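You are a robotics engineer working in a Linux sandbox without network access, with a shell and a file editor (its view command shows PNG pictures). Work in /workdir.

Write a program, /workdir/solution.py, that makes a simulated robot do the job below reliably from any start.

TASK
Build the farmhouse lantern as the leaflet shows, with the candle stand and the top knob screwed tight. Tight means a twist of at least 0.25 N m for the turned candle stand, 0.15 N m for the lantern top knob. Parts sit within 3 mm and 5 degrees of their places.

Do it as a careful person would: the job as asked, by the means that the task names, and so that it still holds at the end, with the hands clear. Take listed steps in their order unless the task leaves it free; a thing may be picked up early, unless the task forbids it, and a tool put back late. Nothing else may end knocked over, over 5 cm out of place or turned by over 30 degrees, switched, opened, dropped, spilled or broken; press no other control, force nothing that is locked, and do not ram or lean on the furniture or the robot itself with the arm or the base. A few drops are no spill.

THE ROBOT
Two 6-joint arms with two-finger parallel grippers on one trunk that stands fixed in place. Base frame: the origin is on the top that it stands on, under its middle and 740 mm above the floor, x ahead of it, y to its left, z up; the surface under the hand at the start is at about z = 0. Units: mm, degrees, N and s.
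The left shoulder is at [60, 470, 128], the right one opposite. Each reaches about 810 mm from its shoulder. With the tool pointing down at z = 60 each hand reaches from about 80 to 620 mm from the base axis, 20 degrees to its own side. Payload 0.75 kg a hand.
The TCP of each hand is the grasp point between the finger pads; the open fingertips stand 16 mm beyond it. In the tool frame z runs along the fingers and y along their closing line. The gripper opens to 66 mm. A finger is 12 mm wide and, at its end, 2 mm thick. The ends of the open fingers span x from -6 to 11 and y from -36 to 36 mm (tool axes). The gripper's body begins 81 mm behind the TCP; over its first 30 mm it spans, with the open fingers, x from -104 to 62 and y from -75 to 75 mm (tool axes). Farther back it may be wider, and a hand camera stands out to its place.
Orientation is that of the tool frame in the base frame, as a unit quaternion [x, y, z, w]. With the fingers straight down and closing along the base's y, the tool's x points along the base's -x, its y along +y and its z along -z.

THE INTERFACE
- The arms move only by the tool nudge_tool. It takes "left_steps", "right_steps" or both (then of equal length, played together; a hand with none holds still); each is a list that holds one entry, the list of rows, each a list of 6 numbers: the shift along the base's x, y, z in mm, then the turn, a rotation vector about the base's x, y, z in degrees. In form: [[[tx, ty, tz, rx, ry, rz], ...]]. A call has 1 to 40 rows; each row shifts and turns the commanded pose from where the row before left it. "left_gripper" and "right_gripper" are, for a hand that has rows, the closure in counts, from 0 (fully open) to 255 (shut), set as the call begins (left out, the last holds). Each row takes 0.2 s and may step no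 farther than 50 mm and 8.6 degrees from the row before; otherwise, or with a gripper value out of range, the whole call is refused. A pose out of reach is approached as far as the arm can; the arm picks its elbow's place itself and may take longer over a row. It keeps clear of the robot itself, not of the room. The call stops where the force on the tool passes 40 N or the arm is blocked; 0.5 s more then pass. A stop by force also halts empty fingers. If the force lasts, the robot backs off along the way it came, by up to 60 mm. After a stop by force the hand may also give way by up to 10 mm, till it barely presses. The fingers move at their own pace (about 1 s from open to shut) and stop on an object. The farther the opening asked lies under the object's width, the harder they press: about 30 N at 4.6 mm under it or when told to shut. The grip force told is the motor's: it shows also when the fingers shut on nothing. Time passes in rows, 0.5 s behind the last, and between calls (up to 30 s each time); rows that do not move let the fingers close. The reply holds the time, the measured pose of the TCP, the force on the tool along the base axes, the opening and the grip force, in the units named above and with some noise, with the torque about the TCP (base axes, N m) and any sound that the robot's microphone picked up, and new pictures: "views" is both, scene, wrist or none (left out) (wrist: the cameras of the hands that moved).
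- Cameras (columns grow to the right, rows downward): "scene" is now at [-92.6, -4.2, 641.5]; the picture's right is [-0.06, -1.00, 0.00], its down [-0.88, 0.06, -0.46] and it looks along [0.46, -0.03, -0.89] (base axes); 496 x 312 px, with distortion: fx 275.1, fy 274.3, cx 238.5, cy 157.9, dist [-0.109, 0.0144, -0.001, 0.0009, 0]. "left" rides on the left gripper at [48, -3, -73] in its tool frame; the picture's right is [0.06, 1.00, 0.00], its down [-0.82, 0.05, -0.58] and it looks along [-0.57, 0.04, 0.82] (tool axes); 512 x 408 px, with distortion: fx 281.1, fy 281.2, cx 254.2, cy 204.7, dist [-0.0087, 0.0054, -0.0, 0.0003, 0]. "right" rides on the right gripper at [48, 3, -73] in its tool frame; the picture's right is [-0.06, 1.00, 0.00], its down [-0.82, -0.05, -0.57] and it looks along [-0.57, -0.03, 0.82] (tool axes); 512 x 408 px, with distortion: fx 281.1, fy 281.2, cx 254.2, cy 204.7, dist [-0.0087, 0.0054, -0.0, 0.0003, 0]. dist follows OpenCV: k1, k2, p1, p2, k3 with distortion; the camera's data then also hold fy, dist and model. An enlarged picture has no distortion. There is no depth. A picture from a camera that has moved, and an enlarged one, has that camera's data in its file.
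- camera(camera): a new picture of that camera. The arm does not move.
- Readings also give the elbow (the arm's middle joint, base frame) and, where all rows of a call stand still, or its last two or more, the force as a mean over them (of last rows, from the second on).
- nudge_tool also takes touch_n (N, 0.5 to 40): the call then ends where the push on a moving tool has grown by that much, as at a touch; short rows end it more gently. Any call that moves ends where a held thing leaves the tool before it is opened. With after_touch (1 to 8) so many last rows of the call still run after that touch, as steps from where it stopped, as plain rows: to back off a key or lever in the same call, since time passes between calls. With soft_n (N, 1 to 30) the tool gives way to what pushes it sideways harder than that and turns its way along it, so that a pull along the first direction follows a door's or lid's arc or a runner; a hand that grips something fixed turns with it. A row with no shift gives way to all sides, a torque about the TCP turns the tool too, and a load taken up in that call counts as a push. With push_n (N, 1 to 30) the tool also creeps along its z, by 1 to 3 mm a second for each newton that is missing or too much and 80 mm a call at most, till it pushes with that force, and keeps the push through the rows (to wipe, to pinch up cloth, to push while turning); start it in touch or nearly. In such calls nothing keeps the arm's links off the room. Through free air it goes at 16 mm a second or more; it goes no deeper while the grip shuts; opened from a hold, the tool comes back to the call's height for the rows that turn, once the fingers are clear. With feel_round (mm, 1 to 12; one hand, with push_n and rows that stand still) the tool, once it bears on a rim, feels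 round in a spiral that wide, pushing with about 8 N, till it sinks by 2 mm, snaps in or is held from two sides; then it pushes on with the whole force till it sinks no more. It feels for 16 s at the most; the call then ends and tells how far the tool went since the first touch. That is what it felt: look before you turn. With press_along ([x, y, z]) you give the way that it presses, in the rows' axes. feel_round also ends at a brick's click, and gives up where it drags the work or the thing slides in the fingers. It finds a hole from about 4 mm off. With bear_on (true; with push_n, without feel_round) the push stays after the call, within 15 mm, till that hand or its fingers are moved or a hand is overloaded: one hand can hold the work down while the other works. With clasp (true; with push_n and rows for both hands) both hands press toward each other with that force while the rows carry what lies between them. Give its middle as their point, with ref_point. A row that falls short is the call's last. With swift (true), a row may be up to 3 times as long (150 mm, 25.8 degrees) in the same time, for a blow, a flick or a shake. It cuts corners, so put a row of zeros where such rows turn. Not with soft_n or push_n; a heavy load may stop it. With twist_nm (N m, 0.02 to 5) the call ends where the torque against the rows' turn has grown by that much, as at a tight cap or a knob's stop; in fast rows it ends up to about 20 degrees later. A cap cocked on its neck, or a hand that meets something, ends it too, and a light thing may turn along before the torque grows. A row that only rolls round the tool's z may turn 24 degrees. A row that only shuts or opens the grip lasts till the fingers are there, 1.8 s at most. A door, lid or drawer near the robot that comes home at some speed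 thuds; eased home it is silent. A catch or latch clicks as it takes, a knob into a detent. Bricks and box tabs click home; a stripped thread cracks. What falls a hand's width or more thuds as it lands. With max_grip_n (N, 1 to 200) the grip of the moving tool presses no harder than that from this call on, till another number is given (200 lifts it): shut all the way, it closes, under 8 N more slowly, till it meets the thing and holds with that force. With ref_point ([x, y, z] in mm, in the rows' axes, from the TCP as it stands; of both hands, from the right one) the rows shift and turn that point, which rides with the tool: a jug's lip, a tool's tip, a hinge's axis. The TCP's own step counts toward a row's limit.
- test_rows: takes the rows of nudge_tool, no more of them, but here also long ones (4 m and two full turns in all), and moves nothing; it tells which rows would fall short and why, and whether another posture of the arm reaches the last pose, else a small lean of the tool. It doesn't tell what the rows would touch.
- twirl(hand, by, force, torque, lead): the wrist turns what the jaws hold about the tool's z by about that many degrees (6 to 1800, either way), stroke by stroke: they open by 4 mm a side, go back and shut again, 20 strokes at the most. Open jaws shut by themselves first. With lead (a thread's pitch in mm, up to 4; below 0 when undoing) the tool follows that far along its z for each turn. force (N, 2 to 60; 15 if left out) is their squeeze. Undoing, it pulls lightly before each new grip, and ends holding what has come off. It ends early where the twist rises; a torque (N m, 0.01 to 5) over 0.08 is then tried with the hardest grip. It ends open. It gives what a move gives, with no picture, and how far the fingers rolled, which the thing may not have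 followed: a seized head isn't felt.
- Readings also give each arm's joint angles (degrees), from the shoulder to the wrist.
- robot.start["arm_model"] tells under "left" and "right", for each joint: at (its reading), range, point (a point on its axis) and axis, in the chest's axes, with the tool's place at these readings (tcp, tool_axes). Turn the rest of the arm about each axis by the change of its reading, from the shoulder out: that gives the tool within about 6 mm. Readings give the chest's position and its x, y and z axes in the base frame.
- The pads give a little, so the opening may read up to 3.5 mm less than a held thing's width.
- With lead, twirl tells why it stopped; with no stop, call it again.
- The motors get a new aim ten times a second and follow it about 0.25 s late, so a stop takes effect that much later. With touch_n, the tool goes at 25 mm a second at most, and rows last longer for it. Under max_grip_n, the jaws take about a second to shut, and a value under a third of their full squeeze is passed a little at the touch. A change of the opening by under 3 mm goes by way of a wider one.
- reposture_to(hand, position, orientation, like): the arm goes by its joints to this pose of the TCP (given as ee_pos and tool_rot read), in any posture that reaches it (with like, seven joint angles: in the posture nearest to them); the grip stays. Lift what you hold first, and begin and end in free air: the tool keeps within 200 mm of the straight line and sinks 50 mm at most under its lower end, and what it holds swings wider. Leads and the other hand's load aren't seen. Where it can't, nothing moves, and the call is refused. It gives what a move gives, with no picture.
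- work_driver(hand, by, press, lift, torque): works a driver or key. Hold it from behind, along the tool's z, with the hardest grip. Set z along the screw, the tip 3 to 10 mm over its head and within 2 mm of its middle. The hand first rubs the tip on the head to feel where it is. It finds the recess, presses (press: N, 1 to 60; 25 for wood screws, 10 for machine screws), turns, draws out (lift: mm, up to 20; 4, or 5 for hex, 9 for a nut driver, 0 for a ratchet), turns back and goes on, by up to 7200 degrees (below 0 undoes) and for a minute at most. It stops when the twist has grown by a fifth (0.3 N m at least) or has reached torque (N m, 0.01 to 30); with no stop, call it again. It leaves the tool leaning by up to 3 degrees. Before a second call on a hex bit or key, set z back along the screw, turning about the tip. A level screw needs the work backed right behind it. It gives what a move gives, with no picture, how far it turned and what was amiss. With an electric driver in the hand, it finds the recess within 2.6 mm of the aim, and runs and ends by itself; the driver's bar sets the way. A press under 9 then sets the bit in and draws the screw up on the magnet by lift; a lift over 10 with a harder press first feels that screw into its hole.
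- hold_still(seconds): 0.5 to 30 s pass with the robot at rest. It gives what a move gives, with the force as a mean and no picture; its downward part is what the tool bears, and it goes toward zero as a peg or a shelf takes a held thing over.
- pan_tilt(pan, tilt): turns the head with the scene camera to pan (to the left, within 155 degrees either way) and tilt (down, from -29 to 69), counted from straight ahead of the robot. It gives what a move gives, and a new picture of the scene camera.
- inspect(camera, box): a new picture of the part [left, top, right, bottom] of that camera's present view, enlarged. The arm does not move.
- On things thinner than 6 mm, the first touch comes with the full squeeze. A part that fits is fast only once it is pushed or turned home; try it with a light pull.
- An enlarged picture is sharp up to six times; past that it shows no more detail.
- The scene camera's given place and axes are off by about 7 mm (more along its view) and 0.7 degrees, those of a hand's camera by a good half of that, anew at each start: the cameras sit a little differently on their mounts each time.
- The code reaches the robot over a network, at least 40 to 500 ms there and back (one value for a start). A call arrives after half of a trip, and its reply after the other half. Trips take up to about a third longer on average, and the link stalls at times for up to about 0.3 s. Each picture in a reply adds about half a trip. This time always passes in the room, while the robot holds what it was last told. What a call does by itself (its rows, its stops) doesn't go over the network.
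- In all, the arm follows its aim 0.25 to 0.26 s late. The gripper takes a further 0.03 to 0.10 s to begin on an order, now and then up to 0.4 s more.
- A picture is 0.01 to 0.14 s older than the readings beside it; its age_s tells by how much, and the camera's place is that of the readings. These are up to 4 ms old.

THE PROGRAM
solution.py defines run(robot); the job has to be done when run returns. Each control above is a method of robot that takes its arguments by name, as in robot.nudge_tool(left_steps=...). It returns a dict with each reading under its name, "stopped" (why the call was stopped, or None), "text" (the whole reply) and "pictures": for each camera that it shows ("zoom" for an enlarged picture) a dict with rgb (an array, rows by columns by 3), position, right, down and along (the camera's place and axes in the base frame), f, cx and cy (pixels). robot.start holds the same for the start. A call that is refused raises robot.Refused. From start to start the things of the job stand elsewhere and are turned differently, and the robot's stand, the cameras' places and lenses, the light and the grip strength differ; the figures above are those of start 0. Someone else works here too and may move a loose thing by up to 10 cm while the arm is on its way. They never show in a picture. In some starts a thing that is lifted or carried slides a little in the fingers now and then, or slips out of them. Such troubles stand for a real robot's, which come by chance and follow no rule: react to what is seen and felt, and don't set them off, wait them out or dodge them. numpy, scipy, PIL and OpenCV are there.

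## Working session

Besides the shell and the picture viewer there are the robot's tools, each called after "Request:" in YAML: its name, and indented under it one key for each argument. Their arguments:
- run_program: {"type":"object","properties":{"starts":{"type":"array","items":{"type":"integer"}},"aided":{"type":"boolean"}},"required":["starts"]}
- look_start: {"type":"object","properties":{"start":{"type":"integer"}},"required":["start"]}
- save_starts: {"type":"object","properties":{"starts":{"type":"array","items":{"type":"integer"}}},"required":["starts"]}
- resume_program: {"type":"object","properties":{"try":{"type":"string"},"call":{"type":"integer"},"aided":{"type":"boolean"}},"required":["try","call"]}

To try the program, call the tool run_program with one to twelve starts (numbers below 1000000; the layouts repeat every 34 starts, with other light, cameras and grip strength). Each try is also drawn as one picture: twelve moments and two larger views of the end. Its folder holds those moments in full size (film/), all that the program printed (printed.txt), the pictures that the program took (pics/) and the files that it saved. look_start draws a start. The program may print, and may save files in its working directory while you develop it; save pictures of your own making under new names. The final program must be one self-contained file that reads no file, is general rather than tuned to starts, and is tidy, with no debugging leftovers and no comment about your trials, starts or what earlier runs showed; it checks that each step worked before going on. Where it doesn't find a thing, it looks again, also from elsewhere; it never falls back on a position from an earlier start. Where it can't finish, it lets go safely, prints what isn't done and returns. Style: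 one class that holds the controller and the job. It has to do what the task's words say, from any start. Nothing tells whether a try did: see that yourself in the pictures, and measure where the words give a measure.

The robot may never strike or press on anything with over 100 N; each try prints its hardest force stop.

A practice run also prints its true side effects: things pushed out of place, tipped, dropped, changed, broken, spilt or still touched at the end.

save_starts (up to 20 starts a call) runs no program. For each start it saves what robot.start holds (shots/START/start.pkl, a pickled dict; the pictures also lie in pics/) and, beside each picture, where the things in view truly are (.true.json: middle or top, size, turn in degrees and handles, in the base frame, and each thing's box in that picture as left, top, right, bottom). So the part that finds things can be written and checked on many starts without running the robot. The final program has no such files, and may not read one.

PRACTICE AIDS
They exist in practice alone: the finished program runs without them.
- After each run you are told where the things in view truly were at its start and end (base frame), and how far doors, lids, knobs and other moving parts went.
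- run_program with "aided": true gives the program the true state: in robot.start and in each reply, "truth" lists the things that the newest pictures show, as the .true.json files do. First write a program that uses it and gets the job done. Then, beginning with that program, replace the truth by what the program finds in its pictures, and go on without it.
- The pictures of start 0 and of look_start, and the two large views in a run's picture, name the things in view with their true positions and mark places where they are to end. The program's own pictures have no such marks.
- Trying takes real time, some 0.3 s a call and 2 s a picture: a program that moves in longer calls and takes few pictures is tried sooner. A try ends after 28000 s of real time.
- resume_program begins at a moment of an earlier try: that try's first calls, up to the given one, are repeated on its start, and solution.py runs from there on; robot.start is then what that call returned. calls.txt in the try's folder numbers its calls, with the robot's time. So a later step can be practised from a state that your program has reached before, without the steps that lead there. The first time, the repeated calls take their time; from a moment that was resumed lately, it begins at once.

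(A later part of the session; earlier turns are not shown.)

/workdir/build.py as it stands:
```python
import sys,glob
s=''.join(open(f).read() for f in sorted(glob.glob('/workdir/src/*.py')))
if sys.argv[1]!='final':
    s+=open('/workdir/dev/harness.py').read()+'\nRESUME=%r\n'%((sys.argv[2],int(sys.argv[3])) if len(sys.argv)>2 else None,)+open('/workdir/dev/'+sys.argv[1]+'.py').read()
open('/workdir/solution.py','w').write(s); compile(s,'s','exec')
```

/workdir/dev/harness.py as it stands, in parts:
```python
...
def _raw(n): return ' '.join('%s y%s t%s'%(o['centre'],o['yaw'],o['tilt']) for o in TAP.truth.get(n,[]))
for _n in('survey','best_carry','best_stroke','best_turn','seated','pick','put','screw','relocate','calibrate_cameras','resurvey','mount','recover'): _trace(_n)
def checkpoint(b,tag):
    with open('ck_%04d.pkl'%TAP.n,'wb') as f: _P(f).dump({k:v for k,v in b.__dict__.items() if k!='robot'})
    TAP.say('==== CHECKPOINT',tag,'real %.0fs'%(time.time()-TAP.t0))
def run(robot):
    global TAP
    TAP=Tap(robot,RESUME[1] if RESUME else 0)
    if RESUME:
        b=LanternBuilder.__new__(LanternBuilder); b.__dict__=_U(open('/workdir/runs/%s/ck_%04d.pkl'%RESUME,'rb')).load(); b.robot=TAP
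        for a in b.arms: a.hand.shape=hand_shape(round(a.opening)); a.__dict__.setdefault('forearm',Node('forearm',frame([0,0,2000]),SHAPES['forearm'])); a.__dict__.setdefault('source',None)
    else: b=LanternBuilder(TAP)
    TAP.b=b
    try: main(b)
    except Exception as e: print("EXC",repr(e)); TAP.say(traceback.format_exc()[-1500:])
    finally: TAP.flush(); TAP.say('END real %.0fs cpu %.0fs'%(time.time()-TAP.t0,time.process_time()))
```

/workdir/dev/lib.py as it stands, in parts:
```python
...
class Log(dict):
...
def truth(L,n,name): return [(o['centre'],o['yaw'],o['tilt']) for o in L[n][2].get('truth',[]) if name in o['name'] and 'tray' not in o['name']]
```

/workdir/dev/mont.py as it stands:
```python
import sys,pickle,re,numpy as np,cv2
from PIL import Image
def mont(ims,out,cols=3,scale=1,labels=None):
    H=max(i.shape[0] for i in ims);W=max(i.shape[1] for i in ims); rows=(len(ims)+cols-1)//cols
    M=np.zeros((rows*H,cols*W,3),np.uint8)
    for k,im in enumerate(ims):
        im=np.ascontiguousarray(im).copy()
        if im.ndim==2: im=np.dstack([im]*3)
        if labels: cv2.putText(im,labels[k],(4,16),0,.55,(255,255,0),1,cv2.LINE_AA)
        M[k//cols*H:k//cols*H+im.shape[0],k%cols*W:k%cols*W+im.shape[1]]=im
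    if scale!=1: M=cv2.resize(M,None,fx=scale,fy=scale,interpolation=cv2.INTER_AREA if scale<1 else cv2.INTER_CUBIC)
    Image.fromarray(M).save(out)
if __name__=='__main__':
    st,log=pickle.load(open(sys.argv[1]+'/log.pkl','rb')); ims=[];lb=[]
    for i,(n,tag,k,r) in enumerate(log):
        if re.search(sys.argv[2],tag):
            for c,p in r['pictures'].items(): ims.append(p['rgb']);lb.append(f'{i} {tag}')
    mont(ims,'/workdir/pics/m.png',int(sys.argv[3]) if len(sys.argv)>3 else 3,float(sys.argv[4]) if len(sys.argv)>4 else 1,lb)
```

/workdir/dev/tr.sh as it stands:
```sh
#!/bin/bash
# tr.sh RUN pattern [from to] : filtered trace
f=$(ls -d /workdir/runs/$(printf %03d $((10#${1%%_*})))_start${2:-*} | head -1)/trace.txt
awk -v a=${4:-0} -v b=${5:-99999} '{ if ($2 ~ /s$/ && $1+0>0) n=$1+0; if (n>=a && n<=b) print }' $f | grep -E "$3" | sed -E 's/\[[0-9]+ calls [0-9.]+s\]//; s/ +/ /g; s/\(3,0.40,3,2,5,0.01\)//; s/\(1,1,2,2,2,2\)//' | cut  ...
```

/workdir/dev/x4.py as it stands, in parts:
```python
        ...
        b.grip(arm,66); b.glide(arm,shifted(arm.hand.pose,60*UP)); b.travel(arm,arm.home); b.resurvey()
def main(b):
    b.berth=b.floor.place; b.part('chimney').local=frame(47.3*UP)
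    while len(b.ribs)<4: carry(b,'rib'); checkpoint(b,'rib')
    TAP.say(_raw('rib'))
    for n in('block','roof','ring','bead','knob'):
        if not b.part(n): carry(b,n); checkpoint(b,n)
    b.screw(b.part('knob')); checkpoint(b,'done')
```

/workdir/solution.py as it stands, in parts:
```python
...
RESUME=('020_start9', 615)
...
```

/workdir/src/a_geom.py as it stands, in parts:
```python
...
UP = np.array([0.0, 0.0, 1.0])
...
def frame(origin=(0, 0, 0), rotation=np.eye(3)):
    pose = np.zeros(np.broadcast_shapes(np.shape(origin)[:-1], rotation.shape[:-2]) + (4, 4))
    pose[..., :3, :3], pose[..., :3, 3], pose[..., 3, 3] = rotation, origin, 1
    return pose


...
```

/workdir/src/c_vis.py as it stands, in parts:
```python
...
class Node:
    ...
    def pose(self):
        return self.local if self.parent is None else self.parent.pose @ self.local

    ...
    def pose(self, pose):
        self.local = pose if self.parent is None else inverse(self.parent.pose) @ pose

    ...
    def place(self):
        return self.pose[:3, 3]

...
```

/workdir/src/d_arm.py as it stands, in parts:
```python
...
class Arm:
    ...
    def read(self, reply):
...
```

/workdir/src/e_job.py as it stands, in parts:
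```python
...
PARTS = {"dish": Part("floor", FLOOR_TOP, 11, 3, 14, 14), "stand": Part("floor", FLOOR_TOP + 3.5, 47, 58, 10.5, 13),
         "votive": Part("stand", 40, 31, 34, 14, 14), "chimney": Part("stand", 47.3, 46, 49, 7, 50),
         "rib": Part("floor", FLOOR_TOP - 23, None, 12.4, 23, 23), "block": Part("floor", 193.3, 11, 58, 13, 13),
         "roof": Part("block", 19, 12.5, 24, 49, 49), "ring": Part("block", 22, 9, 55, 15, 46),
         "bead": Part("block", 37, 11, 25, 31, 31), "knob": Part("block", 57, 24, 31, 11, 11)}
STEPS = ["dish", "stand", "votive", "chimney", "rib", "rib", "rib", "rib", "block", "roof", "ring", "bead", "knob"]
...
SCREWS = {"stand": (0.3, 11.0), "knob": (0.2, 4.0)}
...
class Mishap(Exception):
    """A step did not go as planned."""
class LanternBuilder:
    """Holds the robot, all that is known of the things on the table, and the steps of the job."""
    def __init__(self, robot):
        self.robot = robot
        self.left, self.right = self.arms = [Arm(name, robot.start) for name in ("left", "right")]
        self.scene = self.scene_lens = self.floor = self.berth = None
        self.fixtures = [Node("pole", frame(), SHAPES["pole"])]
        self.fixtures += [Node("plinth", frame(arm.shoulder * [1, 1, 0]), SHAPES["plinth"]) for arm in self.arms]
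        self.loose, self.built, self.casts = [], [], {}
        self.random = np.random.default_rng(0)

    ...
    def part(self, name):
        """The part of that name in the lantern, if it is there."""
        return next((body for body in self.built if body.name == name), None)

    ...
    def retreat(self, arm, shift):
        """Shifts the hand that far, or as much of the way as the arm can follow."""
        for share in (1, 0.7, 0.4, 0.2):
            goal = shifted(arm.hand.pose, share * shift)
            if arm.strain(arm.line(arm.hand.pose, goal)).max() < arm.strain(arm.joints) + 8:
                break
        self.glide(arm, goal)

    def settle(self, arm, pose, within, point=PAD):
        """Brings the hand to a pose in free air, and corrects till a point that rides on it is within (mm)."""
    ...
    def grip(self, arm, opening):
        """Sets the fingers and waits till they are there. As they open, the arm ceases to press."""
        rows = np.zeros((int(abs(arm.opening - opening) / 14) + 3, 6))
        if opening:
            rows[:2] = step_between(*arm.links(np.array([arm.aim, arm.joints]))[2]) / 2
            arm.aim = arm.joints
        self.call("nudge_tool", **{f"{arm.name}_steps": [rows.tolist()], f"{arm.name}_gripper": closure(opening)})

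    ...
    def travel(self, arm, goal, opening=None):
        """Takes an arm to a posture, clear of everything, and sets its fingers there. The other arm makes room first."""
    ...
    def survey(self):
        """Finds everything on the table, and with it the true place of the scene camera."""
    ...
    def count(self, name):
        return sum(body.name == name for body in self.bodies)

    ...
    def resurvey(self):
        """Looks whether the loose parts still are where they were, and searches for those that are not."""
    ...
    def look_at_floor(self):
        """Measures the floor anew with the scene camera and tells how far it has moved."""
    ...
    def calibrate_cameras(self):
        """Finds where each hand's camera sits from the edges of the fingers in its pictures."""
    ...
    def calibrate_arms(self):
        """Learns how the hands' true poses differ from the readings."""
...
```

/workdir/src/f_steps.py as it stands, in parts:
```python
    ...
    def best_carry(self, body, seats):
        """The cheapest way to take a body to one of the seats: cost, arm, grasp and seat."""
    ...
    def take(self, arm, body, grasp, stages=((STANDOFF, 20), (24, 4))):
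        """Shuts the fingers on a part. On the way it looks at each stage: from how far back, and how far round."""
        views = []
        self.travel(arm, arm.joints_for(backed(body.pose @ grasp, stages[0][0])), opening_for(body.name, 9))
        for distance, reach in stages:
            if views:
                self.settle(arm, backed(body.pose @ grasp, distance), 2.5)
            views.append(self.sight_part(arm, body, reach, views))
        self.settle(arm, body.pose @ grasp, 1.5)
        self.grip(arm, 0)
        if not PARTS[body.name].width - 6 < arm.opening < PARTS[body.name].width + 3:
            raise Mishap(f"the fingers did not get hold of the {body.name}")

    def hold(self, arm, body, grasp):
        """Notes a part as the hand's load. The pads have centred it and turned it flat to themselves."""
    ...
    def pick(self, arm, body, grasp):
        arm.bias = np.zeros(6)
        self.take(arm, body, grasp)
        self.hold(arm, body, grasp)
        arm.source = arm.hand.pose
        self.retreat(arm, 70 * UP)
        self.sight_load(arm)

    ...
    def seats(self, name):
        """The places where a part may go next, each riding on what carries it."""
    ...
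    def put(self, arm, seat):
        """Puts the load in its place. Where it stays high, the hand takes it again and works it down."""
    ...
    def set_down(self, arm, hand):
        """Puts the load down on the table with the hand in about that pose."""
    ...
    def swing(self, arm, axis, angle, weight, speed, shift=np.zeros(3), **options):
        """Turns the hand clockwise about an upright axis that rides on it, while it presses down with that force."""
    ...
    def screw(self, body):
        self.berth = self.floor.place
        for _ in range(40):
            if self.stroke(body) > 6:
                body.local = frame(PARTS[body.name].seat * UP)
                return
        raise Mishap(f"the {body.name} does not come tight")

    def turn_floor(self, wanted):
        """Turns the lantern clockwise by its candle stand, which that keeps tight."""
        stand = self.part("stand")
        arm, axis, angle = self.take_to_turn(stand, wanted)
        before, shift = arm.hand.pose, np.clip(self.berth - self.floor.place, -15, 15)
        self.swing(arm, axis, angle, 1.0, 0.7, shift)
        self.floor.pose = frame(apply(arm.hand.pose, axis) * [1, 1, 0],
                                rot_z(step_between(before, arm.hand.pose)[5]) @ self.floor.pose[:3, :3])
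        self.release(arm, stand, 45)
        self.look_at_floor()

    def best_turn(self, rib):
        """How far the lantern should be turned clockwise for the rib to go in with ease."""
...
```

```bash
cd /workdir
python3 - <<'E'
p='src/f_steps.py'; s=open(p).read()
s=s.replace('''        self.settle(arm, body.pose @ grasp, 1.5)
        self.grip(arm, 0)
        if not PARTS''','''        self.clasp(arm, body, grasp)

    def clasp(self, arm, body, grasp):
        self.settle(arm, body.pose @ grasp, 1.5)
        self.grip(arm, 0)
        if not PARTS''')
s=s.replace('''            self.settle(arm, body.pose @ grasp, 1.5)
            self.grip(arm, 0)
            self.hold(arm, body, grasp)
''','''            self.clasp(arm, body, grasp)
            self.hold(arm, body, grasp)
''')
s=s.replace('''                body.local = frame(PARTS[body.name].seat * UP)
                return
''','''                body.local = frame(PARTS[body.name].seat * UP)
                self.tight.append(body)
                return
''')
s=s.replace("self.swing(arm, axis, angle, 1.0, 0.7, shift)","self.swing(arm, axis, angle + 7, 1.0, 0.7, shift)")
open(p,'w').write(s)
open('src/g_top.py','w').write('''
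    # ------------------------------------------------------------ the job as a whole

    def undone(self):
        """The steps of the leaflet that are still to do, in their order."""
        done = collections.Counter(body.name for body in self.built if body.name not in SCREWS or body in self.tight)
        return [name for index, name in enumerate(STEPS) if done[name] < STEPS[:index + 1].count(name)]

    def locate(self, name):
        """A loose part of that name; it is searched for where its place is not known."""
        for search in (None, self.resurvey):
            if search:
                search()
            found = [body for body in self.loose if body.name == name]
            if found:
                return min(found, key=lambda body: body.place[1])
        raise Mishap(f"the {name} was not found")

    def work_on(self, name):
        """Takes a step of the leaflet, or prepares it."""
        if name in SCREWS and self.part(name):
            return self.screw(self.part(name))
        body = self.locate(name)
        self.look_at_floor()
        angle = self.best_turn(body) if name == "rib" else 0
        if angle:
            return self.turn_floor(angle)
        _, arm, grasp, seat = self.best_carry(body, self.seats(name))
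        if arm is None:
            raise Mishap(f"no hand can take the {name} to its place")
        self.pick(arm, body, grasp)
        return self.put(arm, seat)

    def clear_hands(self):
        """Sets down what a hand holds, and takes both arms out of the way."""
        for arm in self.arms:
            if arm.load:
                self.retreat(arm, 50 * UP)
                self.set_down(arm, arm.source)
            elif np.abs(arm.joints - arm.home).max() > 10:
                self.grip(arm, min(arm.opening + 12, 66))
                self.retreat(arm, -50 * arm.hand.pose[:3, 2])
        for arm in self.arms:
            if np.abs(arm.joints - arm.home).max() > 10:
                self.travel(arm, arm.home)

    def assemble(self):
        rounds, troubled = collections.Counter(), False
        while steps := self.undone():
            rounds[len(steps)] += 1
            try:
                if troubled:
                    self.clear_hands()
                    self.resurvey()
                troubled = False
                self.work_on(steps[0])
            except Mishap:
                troubled = True
                if rounds[len(steps)] > 8:
                    raise

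    def prepare(self):
        self.survey()
        self.calibrate_cameras()
        self.calibrate_arms()
''')
p='src/e_job.py'; s=open(p).read()
s=s.replace("self.loose, self.built, self.casts = [], [], {}","self.loose, self.built, self.tight, self.casts = [], [], [], {}")
open(p,'w').write(s)
p='dev/harness.py'; s=open(p).read()
s=s.replace("    else: b=LanternBuilder(TAP)\n","""        b.__dict__.setdefault('tight',[x for x in b.built if x.name=='stand'])
        if 'left_ee_pos' in robot.start:
            for a in b.arms:
                j=a.joints; a.read(robot.start)
                if np.abs(j-a.joints).max()>2.5: print('RESUME MISMATCH',j,a.joints); return
    else: b=LanternBuilder(TAP)
""")
s=s.replace("'mount','recover'","'clear_hands','set_down','locate'")
s=s.replace("def run(robot):","""_work=LanternBuilder.work_on
def _w(b,name):
    n=len(b.undone()); _work(b,name)
    if len(b.undone())<n or name in SCREWS: checkpoint(b,name)
LanternBuilder.work_on=_w
def run(robot):""")
s=s.replace("    TAP.b=b\n","    TAP.b=b; TAP.r.b=None if 0 else None\n").replace("; TAP.r.b=None if 0 else None","")
open(p,'w').write(s)
open('dev/x5.py','w').write('''def main(b):
    if not RESUME: b.prepare(); checkpoint(b,'prepared')
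    b.assemble(); b.clear_hands(); print('DONE')
''')
E
python3 build.py x5 020_start9 558
```

```text
(no output)
```

Request:
resume_program:
  try: "020_start9"
  call: 558
  aided: true

```text
start 9: the program ran to its end; ended at 1555 s after 271 calls; force stops 0; side effects: none; picture: runs/022_start9/film.png
truly, at the start (base frame, mm): lantern floor middle [263.0, 11.0, 22.0], turned -166.0 degrees; small glass dish middle [408.0, -270.0, 12.0], turned 0.0 degrees; flameless votive middle [599.0, -274.0, 29.0], turned -176.0 degrees; glass chimney middle [278.0, -155.0, 31.0], turned 86.0 degrees; lantern rib middle [320.0, 366.0, 13.0], turned -90.0 degrees; lantern rib middle [328.0, 319.0, 13.0], turned -90.0 degrees; lantern rib middle [320.0, 272.0, 13.0], turned -90.0 degrees; lantern rib middle [328.0, 225.0, 13.0], turned -90.0 degrees; lantern crown block middle [298.0, -284.0, 38.0], turned 146.0 degrees; tin lantern roof middle [219.0, -424.0, 13.0], turned -120.0 degrees; boxwood ring middle [380.0, -170.0, 7.0], turned -55.0 degrees; large spacer bead middle [445.0, -89.0, 10.0], turned 24.0 degrees; turned candle stand middle [204.0, -308.0, 31.0], turned -136.0 degrees; lantern top knob middle [222.0, 498.0, 20.0], turned 40.0 degrees; lantern parts tray middle [320.0, -335.0, 7.0], turned -90.0 degrees; lantern rib tray middle [320.0, 295.0, 7.0], turned -90.0 degrees
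truly, at the end (base frame, mm): lantern floor middle [302.0, 40.0, 22.0], turned -72.0 degrees; small glass dish middle [302.0, 41.0, 37.0], turned 140.0 degrees; flameless votive middle [302.0, 39.0, 101.0], turned 24.0 degrees; glass chimney middle [302.0, 40.0, 111.0], turned -34.0 degrees; lantern rib middle [435.0, 32.0, 16.0], turned 68.0 degrees; lantern rib middle [260.0, 28.0, 106.0], turned -162.0 degrees; lantern rib middle [345.0, 52.0, 106.0], turned 18.0 degrees; lantern rib middle [289.0, 82.0, 106.0], turned 108.0 degrees; lantern crown block middle [276.0, -157.0, 34.0], turned -122.0 degrees; tin lantern roof middle [302.0, 39.0, 214.0], turned 19.0 degrees; boxwood ring middle [302.0, 40.0, 215.0], turned -100.0 degrees; large spacer bead middle [310.0, 46.0, 233.0], turned -35.0 degrees; turned candle stand middle [302.0, 40.0, 60.0], turned -67.0 degrees; lantern top knob middle [307.0, 46.0, 263.0], turned 99.0 degrees; lantern leaflet middle [596.0, 5.0, 133.0], turned -91.0 degrees; lantern parts tray middle [320.0, -335.0, 7.0], turned -90.0 degrees
EXC Mishap('the knob is not where it was')
```

```bash
cd /workdir/dev && python3 - <<'E'
from lib import *
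B=Log('022_9')
for n in (558,559,560): print(n,B[n][0],truth(B,n,'block'),truth(B,n,'rib'))
E
cd ..; W=170 dev/tr.sh 22 9 'lower|wiggle|seated|MISHAP|best_|!!|CHECK|swing|stroke' | head -70; diff <(awk '{print $1,$2}' runs/022_start9/calls.txt | head -560) <(awk '{print $1,$2}' runs/020_start9/calls.txt | head -560) | head -8
```

```text
558 start [([276.0, -157.0, 34.0], -122.0, 0)] [([435.0, 32.0, 16.0], 68.0, 110), ([260.0, 26.0, 106.0], -162.0, 1), ([345.0, 54.0, 106.0], 18.0, 1), ([288.0, 82.0, 106.0], 108.0, 1)]
559 inspect [([276.0, -157.0, 34.0], -122.0, 0)] [([435.0, 32.0, 16.0], 68.0, 110), ([260.0, 26.0, 106.0], -162.0, 1), ([345.0, 54.0, 106.0], 18.0, 1), ([288.0, 82.0, 106.0], 108.0, 1)]
560 nudge_tool [([276.0, -157.0, 34.0], -122.0, 0)] [([435.0, 32.0, 16.0], 68.0, 110), ([260.0, 26.0, 106.0], -162.0, 1), ([345.0, 54.0, 106.0], 18.0, 1), ([288.0, 82.0, 106.0], 108.0, 1)]
 559 1183s best_carry roof (roof) -> (2.96,right,[ 0. 3.7 22.4],roof) 
 584 1230s lower right roof 37 0.06 -> 36.48 xy [ 0.2 -0.3] F [3.4 7. 3.3] rel [ 0.7 0.4 257.1] true [ 1. 0. 255.] tilt 1.7/2 yaw 39.0
 586 1234s lower right roof -5.00 0.15 -> -2.00 xy [-1.3 1. ] F [-0.7 0.6 -0.8] rel [ 1.2 -0.6 218.6] true [ 1. -1. 216.] tilt 1.4/2 yaw 39.0
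 591 1238s seated right roof roof 0.00 -> True 
 591 1238s ==== CHECKPOINT roof real 50s
 592 1238s best_carry ring (ring) -> (2.49,right,[-0. -2. 19.4],ring) 
 615 1277s lower right ring 3 0.06 -> 3.67 xy [-0.4 -0. ] F [0.9 1.7 1. ] rel [ 0.1 0.1 225.3] true [ 1. 0. 224.] tilt 3.1/3 yaw -78.0
 617 1280s lower right ring -5.00 0.15 -> -4.72 xy [ 0.1 -0.2] F [-0.6 -3.4 -0.7] rel [ 0.4 0.2 216.9] true [ 1. 0. 215.] tilt 3.0/3 yaw -79.0
 622 1284s seated right ring ring 0.00 -> True 
 622 1284s ==== CHECKPOINT ring real 96s
 623 1284s best_carry bead (bead) -> (0.23,right,[-3.7 0. 20.9],bead) 
 645 1322s lower right bead 19 0.06 -> 17.81 xy [0.9 0.8] F [3.3 6.5 3.6] rel [ 1.3 -1.1 257.6] true [ 2. 2. 254.] tilt 2.6/3 yaw 90.0
 647 1325s lower right bead -5.00 0.15 -> -2.68 xy [-0.5 0.7] F [1.2 1.1 1.1] rel [ 0.7 -1.6 237.1] true [ 2. 1. 233.] tilt 3.1/3 yaw 90.0
 652 1329s seated right bead bead 0.00 -> True 
 652 1329s ==== CHECKPOINT bead real 141s
 653 1329s best_carry knob (knob) -> (1.82,left,[ 0.5 -1.9 34.4],knob) 
 676 1375s lower left knob 2.50 0.06 -> 2.39 xy [-0.5 0.6] F [ 3. -5.8 3.3] rel [ 1.2 -3.4 271.9] true [ 3. -4. 269.] tilt 3.1/3 yaw -135.0
 678 1377s lower left knob 0.50 0.15 -> -1.74 xy [-0.4 0. ] F [ 3.7 -5.6 2.1] rel [ 0.9 -2.7 267.8] true [ 3. -3. 265.] tilt 3.4/3 yaw -135.0
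 683 1381s seated left knob knob 5.50 -> True 
 683 1381s ==== CHECKPOINT knob real 186s
 683 1381s best_stroke knob 360 -> (left,[ 6.3 -1.1 31.7],140) 
 686 1389s sight_part left knob 5 () MISHAP the knob is not where it was
 686 1389s stroke knob MISHAP the knob is not where it was
 686 1389s screw knob MISHAP the knob is not where it was
 702 1399s best_stroke knob 360 -> (left,[ 6.3 -1.1 31.7],140) 
 709 1422s swing left [16.3 -0. 29.3] 128 4.00 -> [-42.4 17.9 64.8 -43.2 89.2 77.7] [305. 55.7 282.1] F [-4.6 2.9 1.5] T [-18. -5. 15.]
 712 1425s stroke knob -> 0.03 [307.0, 46.0, 263.0] y99.0 t0 floor [302.0, 40.0, 22.0] y-72.0 t0
 712 1425s best_stroke knob 360 -> (left,[ 6.3 -1.1 31.7],140) 
 715 1434s sight_part left knob 5 () MISHAP the knob is not where it was
 715 1434s stroke knob MISHAP the knob is not where it was
 715 1434s screw knob MISHAP the knob is not where it was
 731 1443s best_stroke knob 360 -> (left,[ 6.3 -1.1 31.7],140) 
 734 1454s sight_part left knob 5 () MISHAP the knob is not where it was
 734 1454s stroke knob MISHAP the knob is not where it was
 734 1454s screw knob MISHAP the knob is not where it was
 750 1464s best_stroke knob 360 -> (left,[ 6.3 -1.1 31.7],140) 
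 753 1474s sight_part left knob 5 () MISHAP the knob is not where it was
 753 1474s stroke knob MISHAP the knob is not where it was
 753 1474s screw knob MISHAP the knob is not where it was
 769 1483s best_stroke knob 360 -> (left,[ 6.3 -1.1 31.7],140) 
 772 1494s sight_part left knob 5 () MISHAP the knob is not where it was
 772 1494s stroke knob MISHAP the knob is not where it was
 772 1494s screw knob MISHAP the knob is not where it was
 788 1504s best_stroke knob 360 -> (left,[ 6.3 -1.1 31.7],140) 
 791 1515s sight_part left knob 5 () MISHAP the knob is not where it was
 791 1515s stroke knob MISHAP the knob is not where it was
 791 1515s screw knob MISHAP the knob is not where it was
 807 1524s best_stroke knob 360 -> (left,[ 6.3 -1.1 31.7],140) 
 810 1535s sight_part left knob 5 () MISHAP the knob is not where it was
 810 1535s stroke knob MISHAP the knob is not where it was
 810 1535s screw knob MISHAP the knob is not where it was
 826 1544s best_stroke knob 360 -> (left,[ 6.3 -1.1 31.7],140) 
 829 1555s sight_part left knob 5 () MISHAP the knob is not where it was
 829 1555s stroke knob MISHAP the knob is not where it was
 829 1555s screw knob MISHAP the knob is not where it was
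 if self.stroke(body) > 6:
 File "solution.py", line 1576, in stroke
526,560c526,560
< 526 1124.4
< 527 1124.5
< 528 1124.7
< 529 1124.8
< 530 1127.3
< 531 1139.0
< 532 1144.2
```

View /workdir/runs/022_start9/film.png

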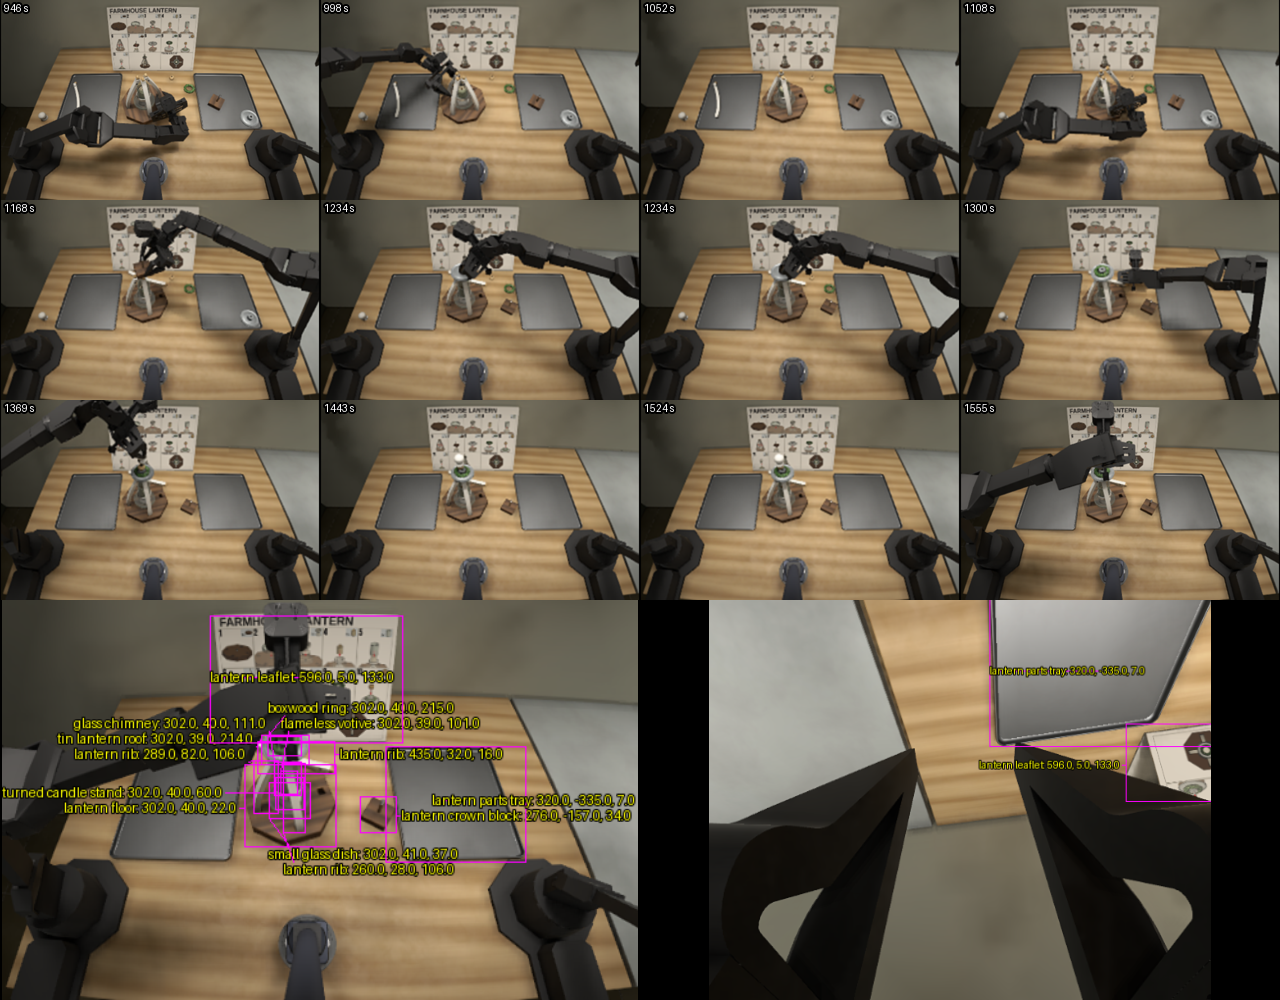

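```bash
cd /workdir && python3 build.py x5
```

```text
(no output)
```

Request:
run_program:
  starts: [0,3]
  aided: true

```text
start 0: the program ran to its end; ended at 372 s after 154 calls; force stops 0; side effects: none; picture: runs/023_start0/film.png
truly, at the start (base frame, mm): lantern floor middle [384.0, 6.0, 22.0], turned -89.0 degrees; small glass dish middle [473.0, -357.0, 12.0], turned 169.0 degrees; flameless votive middle [471.0, -130.0, 29.0], turned 153.0 degrees; glass chimney middle [237.0, -446.0, 31.0], turned -175.0 degrees; lantern rib middle [317.0, 451.0, 13.0], turned -93.0 degrees; lantern rib middle [323.0, 403.0, 13.0], turned -93.0 degrees; lantern rib middle [312.0, 357.0, 13.0], turned -93.0 degrees; lantern rib middle [318.0, 310.0, 13.0], turned -93.0 degrees; lantern crown block middle [350.0, -205.0, 38.0], turned -90.0 degrees; tin lantern roof middle [273.0, -359.0, 13.0], turned 0.0 degrees; boxwood ring middle [160.0, 7.0, 7.0], turned -77.0 degrees; large spacer bead middle [126.0, -317.0, 10.0], turned -116.0 degrees; turned candle stand middle [441.0, -489.0, 27.0], turned -111.0 degrees; lantern top knob middle [242.0, 66.0, 20.0], turned 127.0 degrees; lantern rib tray middle [314.0, 380.0, 7.0], turned -93.0 degrees; lantern parts tray middle [370.0, -285.0, 7.0], turned -90.0 degrees
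truly, at the end (base frame, mm): lantern floor middle [368.0, 15.0, 22.0], turned -97.0 degrees; small glass dish middle [368.0, 14.0, 37.0], turned -88.0 degrees; flameless votive middle [471.0, -130.0, 29.0], turned 153.0 degrees; glass chimney middle [237.0, -446.0, 31.0], turned -175.0 degrees; lantern rib middle [317.0, 451.0, 13.0], turned -93.0 degrees; lantern rib middle [323.0, 403.0, 13.0], turned -93.0 degrees; lantern rib middle [312.0, 357.0, 13.0], turned -93.0 degrees; lantern rib middle [318.0, 310.0, 13.0], turned -93.0 degrees; lantern crown block middle [350.0, -205.0, 38.0], turned -90.0 degrees; tin lantern roof middle [273.0, -359.0, 13.0], turned 0.0 degrees; boxwood ring middle [160.0, 7.0, 7.0], turned -77.0 degrees; large spacer bead middle [126.0, -317.0, 10.0], turned -116.0 degrees; turned candle stand middle [368.0, 15.0, 64.0], turned -103.0 degrees; lantern top knob middle [242.0, 66.0, 20.0], turned 127.0 degrees; lantern leaflet middle [647.0, 7.0, 133.0], turned -90.0 degrees; lantern parts tray middle [370.0, -285.0, 7.0], turned -90.0 degrees
EXC Mishap('the left hand cannot go straight there')

start 3: the program ran to its end; ended at 1124 s after 635 calls; force stops 0; side effects: none; picture: runs/023_start3/film.png
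truly, at the start (base frame, mm): lantern floor middle [180.0, -90.0, 22.0], turned -101.0 degrees; small glass dish middle [458.0, -320.0, 12.0], turned 0.0 degrees; flameless votive middle [423.0, -227.0, 29.0], turned -109.0 degrees; glass chimney middle [310.0, -436.0, 35.0], turned -143.0 degrees; lantern rib middle [370.0, 316.0, 13.0], turned -90.0 degrees; lantern rib middle [378.0, 269.0, 13.0], turned -90.0 degrees; lantern rib middle [370.0, 222.0, 13.0], turned -90.0 degrees; lantern rib middle [378.0, 175.0, 13.0], turned -90.0 degrees; lantern crown block middle [358.0, -120.0, 34.0], turned -12.0 degrees; tin lantern roof middle [359.0, -572.0, 9.0], turned 87.0 degrees; boxwood ring middle [327.0, -316.0, 11.0], turned -22.0 degrees; large spacer bead middle [451.0, -76.0, 10.0], turned -73.0 degrees; turned candle stand middle [483.0, -484.0, 31.0], turned 160.0 degrees; lantern top knob middle [127.0, 86.0, 20.0], turned 16.0 degrees; lantern parts tray middle [370.0, -385.0, 7.0], turned -90.0 degrees; lantern rib tray middle [370.0, 245.0, 7.0], turned -90.0 degrees
truly, at the end (base frame, mm): lantern floor middle [79.0, -114.0, 22.0], turned 68.0 degrees; small glass dish middle [79.0, -115.0, 37.0], turned -95.0 degrees; flameless votive middle [79.0, -114.0, 101.0], turned 20.0 degrees; glass chimney middle [79.0, -115.0, 111.0], turned 81.0 degrees; lantern rib middle [370.0, 316.0, 13.0], turned -90.0 degrees; lantern rib middle [96.0, -73.0, 106.0], turned 68.0 degrees; lantern rib middle [355.0, 244.0, 20.0], turned -170.0 degrees; lantern rib middle [120.0, -132.0, 106.0], turned -22.0 degrees; lantern crown block middle [358.0, -120.0, 34.0], turned -12.0 degrees; tin lantern roof middle [359.0, -572.0, 9.0], turned 87.0 degrees;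 boxwood ring middle [327.0, -316.0, 11.0], turned -21.0 degrees; large spacer bead middle [451.0, -76.0, 10.0], turned -73.0 degrees; turned candle stand middle [79.0, -114.0, 60.0], turned 22.0 degrees; lantern top knob middle [127.0, 86.0, 20.0], turned 16.0 degrees; lantern parts tray middle [370.0, -385.0, 7.0], turned -90.0 degrees
EXC Mishap('no free way for the right arm')
```

```bash
cd /workdir; tail -n1 runs/023_start0/trace.txt runs/023_start3/trace.txt; W=230 dev/tr.sh 23 0 'lower|wiggle|seated|MISHAP|best_|!!|CHECK|swing|stroke|survey' | head -50
```

```text
==> runs/023_start0/trace.txt <==
 154   372s END real 290s cpu 45s

==> runs/023_start3/trace.txt <==
 635  1096s END real 1139s cpu 236s
 14 4s survey -> 
 57 167s ==== CHECKPOINT prepared real 105s
 58 167s best_carry dish (dish) -> (1.10,right,[ 1.7 44.5 21.5],dish) 
 81 210s lower right dish 2 0.06 -> 6.31 xy [-0.3 -0.4] F [-2.5 -3.7 -0.7] rel [ 0.4 -0.2 43.3] true [ 1. 0. 43.] tilt 0.5/1 yaw -79.0
 83 213s lower right dish -5.00 0.15 -> 1.29 xy [ 0.1 -0.1] F [-4.1 -4.8 0.4] rel [ 0. 0.1 38.3] true [ 0. 0. 38.] tilt 0.7/1 yaw -80.0
 88 217s seated right dish dish 0.00 -> True 
 88 217s ==== CHECKPOINT dish real 151s
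 89 217s best_carry stand (stand) -> (0.02,right,[-1.4 1.4 57.4],stand) 
 110 262s lower right stand 2.50 0.06 -> 5.95 xy [-0.2 -0.2] F [-1.2 -0.5 4.3] rel [ 0.1 -0.3 65.4] true [ 0. 0. 65.] tilt 0.0/0 yaw -49.0
 112 265s lower right stand 0.50 0.15 -> 6.00 xy [-0.2 -0. ] F [-0.5 -2.2 3.3] rel [-0. -0.2 65.5] true [ 0. 0. 65.] tilt 0.1/0 yaw -49.0
 117 270s seated right stand stand 5.50 -> True 
 117 270s ==== CHECKPOINT stand real 204s
 117 270s best_stroke stand 360 -> (left,[-3.2 3.8 55.7],140) 
 124 298s swing left [24.5 0. 51.4] 128 11.00 -> [-45.6 40.2 58.4 -26.2 76.8 81.1] [388.3 7.7 93.7] F [ 0.8 -4.5 14.6] T [-19. -19. -6.]
 127 302s stroke stand -> 0.78 [383.0, 7.0, 65.0] y-178.0 t0 floor [383.0, 7.0, 22.0] y-90.0 t0
 127 302s best_stroke stand 360 -> (left,[-3.2 3.8 55.7],140) 
 133 322s swing left [23.2 0. 49.4] 128 11.00 -> [-45.8 39.7 59.7 -26.2 77.4 82.4] [381.5 11.1 90.5] F [-4.1 1. 11.4] T [-37. -33. 13.]
 136 326s stroke stand -> 2.75 [376.0, 11.0, 64.0] y48.0 t0 floor [376.0, 11.0, 22.0] y-92.0 t0
 136 326s best_stroke stand 360 -> (left,[-3.8 3.2 55.7],160) 
 142 348s swing left [22.7 -0. 50.2] 148 11.00 -> [-46.1 44.2 51.6 -25.9 87.3 91.7] [373.5 13.5 90.2] F [-9.9 2.4 8.9] T [-46. -26. 11.]
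 145 351s stroke stand -> 4.86 [368.0, 15.0, 64.0] y-103.0 t0 floor [368.0, 15.0, 22.0] y-97.0 t0
 145 351s best_stroke stand 360 -> (left,[-0. -0. 57.],240) 
 147 361s settle left [370. 11.1 94.2] 1.50 MISHAP the left hand cannot go straight there
 147 361s stroke stand MISHAP the left hand cannot go straight there
 147 361s screw stand MISHAP the left hand cannot go straight there
 148 363s clear_hands MISHAP the left hand cannot go straight there
 149 364s clear_hands MISHAP the left hand cannot go straight there
 150 366s clear_hands MISHAP the left hand cannot go straight there
 151 367s clear_hands MISHAP the left hand cannot go straight there
 152 369s clear_hands MISHAP the left hand cannot go straight there
 153 370s clear_hands MISHAP the left hand cannot go straight there
 154 372s clear_hands MISHAP the left hand cannot go straight there
```

```bash
cd /workdir && W=200 dev/tr.sh 23 3 'wiggle|seated|MISHAP|best_turn|best_carry|!!|CHECK|swing|^ *[0-9]+ +[0-9]+s (stroke|turn_floor)' | head -90
```

```text
 56 151s ==== CHECKPOINT prepared real 99s
 57 151s best_carry dish (dish) -> (0.51,right,[-42.1 14.9 21. ],dish) 
 86 192s seated right dish dish 0.00 -> True 
 86 192s ==== CHECKPOINT dish real 138s
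 87 192s best_carry stand (stand) -> (0.02,right,[-0.1 0. 57.6],stand) 
 118 242s seated right stand stand 5.50 -> True 
 118 242s ==== CHECKPOINT stand real 190s
 124 267s swing right [-0.8 0. 56.8] 318 11.00 -> [ 72.8 13.6 99.4 -1.3 70. 154.1] [182. -96. 89.5] F [-0.3 -1. 3.3] T [9. 7. 3.]
 127 270s stroke stand -> 0.77 [177.0, -96.0, 64.0] y-68.0 t0 floor [177.0, -96.0, 22.0] y-102.0 t0
 136 303s swing right [-0.2 0. 57.2] 308 11.00 -> [ 72.9 12.2 101.5 -1.6 68.8 145.8] [ 180.1 -102.3 89.6] F [1.6 0. 6.9] T [-8. -5. -1.]
 139 306s stroke stand -> 3.49 [176.0, -102.0, 63.0] y-16.0 t0 floor [176.0, -102.0, 22.0] y-106.0 t0
 146 335s swing right [ 0.2 -0. 58. ] 308 11.00 -> [ 72.9 11.2 102.6 -1.3 67.9 148.5] [ 178.6 -104.3 91.2] F [ 0.3 4.3 11.8] T [-16. -6. 6.]
 151 338s stroke stand -> 5.34 [174.0, -102.0, 62.0] y34.0 t0 floor [174.0, -102.0, 22.0] y-111.0 t0
 159 372s swing right [-0. 0. 54.9] 318 11.00 -> [ 73. 11.7 102.9 -1.6 68.2 155.1] [ 178.1 -107.2 86.4] F [1.8 1.2 7.2] T [-24. 22. 4.]
 164 375s stroke stand -> 3.98 [173.0, -107.0, 61.0] y77.0 t0 floor [173.0, -107.0, 22.0] y-115.0 t0
 170 403s !! nudge_tool stopped in row 35 (right hand): the torque grew by the amount asked
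 170 403s swing right [ 1.3 -0. 58.4] 308 11.00 -> stopped in row 35 (right hand) [ 73.1 10.3 104.1 -1.8 68.8 80.4] [ 176. -114.5 89.9] F [ 1.2 0.7 -0.6] T [ -6. 9. -34.]
 171 407s swing right [ 1.3 -0. 58.4] 15 11.00 -> [ 73.4 10.1 104.5 -0.9 68.3 90.5] [ 171.4 -113.4 89.6] F [-1. 4. 11.4] T [19. -3. 34.]
 176 410s stroke stand -> 7.68 [169.0, -113.0, 60.0] y-163.0 t0 floor [169.0, -113.0, 22.0] y-122.0 t0
 176 410s ==== CHECKPOINT stand real 364s
 177 410s best_carry votive (votive) -> (0.02,right,[-0. -2. 41.4],votive) 
 207 456s seated right votive votive 0.00 -> True 
 207 456s ==== CHECKPOINT votive real 407s
 210 456s best_carry chimney (chimney) -> (0.02,right,[-0.1 -0. 56.6],chimney) 
 240 501s seated right chimney chimney 0.00 -> True 
 240 501s ==== CHECKPOINT chimney real 458s
 241 501s best_turn rib -> 0 
 241 501s best_carry rib (rib,rib,rib,rib) -> (3.32,left,[-3.7 -9.2 55.1],rib) 
 269 556s wiggle left rib 9 [0. 0.] -> 9.78 xy [ 0. -0.8] F [ 2.3 -2.8 -2. ] rel [-38.8 24.8 115.8] true [-38. 25. 116.] tilt 0.2/0 yaw 149.0
 276 563s seated left rib rib 0.00 -> True 
 276 563s ==== CHECKPOINT rib real 520s
 279 563s best_turn rib -> 120 
 286 602s swing right [35.6 -0. 39.3] 117 1.00 -> [ 69.3 -6.3 141.8 103.5 8.8 -111.5] [ 178.5 -107.3 84.9] F [-0.2 2.2 -1.4] T [14. 9. 13.]
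 291 606s turn_floor 120 -> [174.0, -97.0, 60.0] y100.0 t0 floor [174.0, -97.0, 22.0] y145.0 t0
 294 606s best_turn rib -> 0 
 294 606s best_carry rib (rib,rib,rib) -> (3.19,left,[-3.7 -9.2 55.1],rib) 
 322 665s wiggle left rib 9 [0. 0.] -> 12.15 xy [-0.2 0.4] F [ 0.2 -0.5 1.2] rel [-40.6 22. 118.1] true [-40. 23. 117.] tilt 2.3/2 yaw 146.0
 326 673s wiggle left rib -7.00 [0. 0.] -> 14.86 xy [-6.7 3.4] F [ 1.4 0.4 17.5] rel [-35.6 23.1 121.7] true [-41. 29. 120.] tilt 2.3/2 yaw 146.0
 342 697s wiggle left rib 9 [-0. 0.] -> 17.43 xy [-1.9 -1.2] F [ 1.3 -2. 2.7] rel [-40.9 21.4 123.7] true [-41. 25. 121.] tilt 3.7/3 yaw 145.0
 357 719s wiggle left rib 9 [ 0. -0.7] -> 23.99 xy [-1.4 4.1] F [-0.8 -0.5 9.9] rel [-41.3 26.4 131.1] true [-36. 32. 129.] tilt 2.8/3 yaw 144.0
 372 740s wiggle left rib 9 [0.6 0.8] -> 23.56 xy [-1.7 1.9] F [0.6 2. 9.9] rel [-35.8 26.4 129.6] true [-33. 30. 129.] tilt 0.8/1 yaw 141.0
 388 764s wiggle left rib 9 [-1.3 -0.2] -> 26.90 xy [-8. 1.3] F [ 1.9 0.7 13.6] rel [-29.9 27.4 133.5] true [-26. 31. 134.] tilt 2.3/3 yaw 139.0
 404 787s wiggle left rib 9 [ 1.4 -1. ] -> 27.11 xy [-3. 1.2] F [ 0.2 0.5 11.9] rel [-33.3 30.7 133.7] true [-29. 35. 132.] tilt 1.9/3 yaw 137.0
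 405 790s put left rib MISHAP the rib does not go in
 410 809s !! nudge_tool heard: thud
 430 816s best_turn rib -> 0 
 430 816s best_carry rib (rib,rib,rib) -> (2.27,left,[-3.7 -9.2 55.1],rib) 
 438 842s pick left rib [-3.7 -9.2 55.1] MISHAP the fingers did not get hold of the rib
 459 850s best_turn rib -> 0 
 459 850s best_carry rib (rib,rib,rib) -> (2.88,left,[-3.7 -9.2 55.1],rib) 
 494 912s seated left rib rib 0.00 -> True 
 494 912s ==== CHECKPOINT rib real 891s
 497 912s best_turn rib -> 105 
 505 947s swing right [37.1 0. 39.9] 77 1.00 -> [ 97.3 23.6 101. -48.5 85.4 132.9] [ 166.8 -101.9 85.8] F [-1.3 -0.7 0.4] T [ 1. -23. 34.]
 510 950s turn_floor 105 -> [161.0, -99.0, 60.0] y32.0 t0 floor [161.0, -99.0, 22.0] y78.0 t0
 511 950s best_turn rib -> 60 
 512 958s !! nudge_tool stops so far: 1|stopped in row 19 (right hand): the arm was blocked (hand on something outside)
 512 958s travel right [ 47.5 28.6 94.7 45.5 95.9 -129.4] 66 MISHAP the right arm met something on its way
 512 958s turn_floor 60 MISHAP the right arm met something on its way
 513 959s !! nudge_tool stops so far: 1
 514 961s !! nudge_tool stops so far: 1
 514 961s travel right [-20.3 -36.4 102.5 3.6 104.5 -19.1] MISHAP no free way for the right arm
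 514 961s clear_hands MISHAP no free way for the right arm
 515 966s !! nudge_tool stops so far: 1
 516 968s !! nudge_tool stops so far: 1
 517 974s !! nudge_tool stops so far: 1
 533 974s best_turn rib -> 45 
 534 992s !! nudge_tool stops so far: 1
 536 994s !! nudge_tool stops so far: 1
 537 996s !! nudge_tool stops so far: 1
 538 998s !! nudge_tool stops so far: 1
 539 1002s !! nudge_tool stops so far: 1
 539 1002s swing right [37.8 -0. 39.2] 47 1.00 -> [ 98.4 21. 105. -53.1 77.9 128.3] [166. -88.6 85.3] F [-0.1 3.6 0.6] T [-28. -11. 2.]
 540 1003s !! nudge_tool stops so far: 1
 541 1005s !! nudge_tool stops so far: 1
 544 1005s turn_floor 45 -> [166.0, -88.0, 60.0] y-13.0 t0 floor [166.0, -88.0, 22.0] y33.0 t0
 545 1005s best_turn rib -> 60 
 546 1020s !! nudge_tool stops so far: 1
 547 1022s !! nudge_tool stops so far: 1
 549 1024s !! nudge_tool stops so far: 1
 550 1026s !! nudge_tool stops so far: 1
 551 1027s !! nudge_tool stops so far: 1
 552 1029s !! nudge_tool stops so far: 1
 553 1032s !! nudge_tool stops so far: 1
 553 1032s turn_floor 60 MISHAP the fingers did not get hold of the stand
 554 1033s !! nudge_tool stops so far: 1
 555 1035s !! nudge_tool stops so far: 1
 556 1042s !! nudge_tool stops so far: 1
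 572 1042s best_turn rib -> 45 
 573 1059s !! nudge_tool stops so far: 1
```

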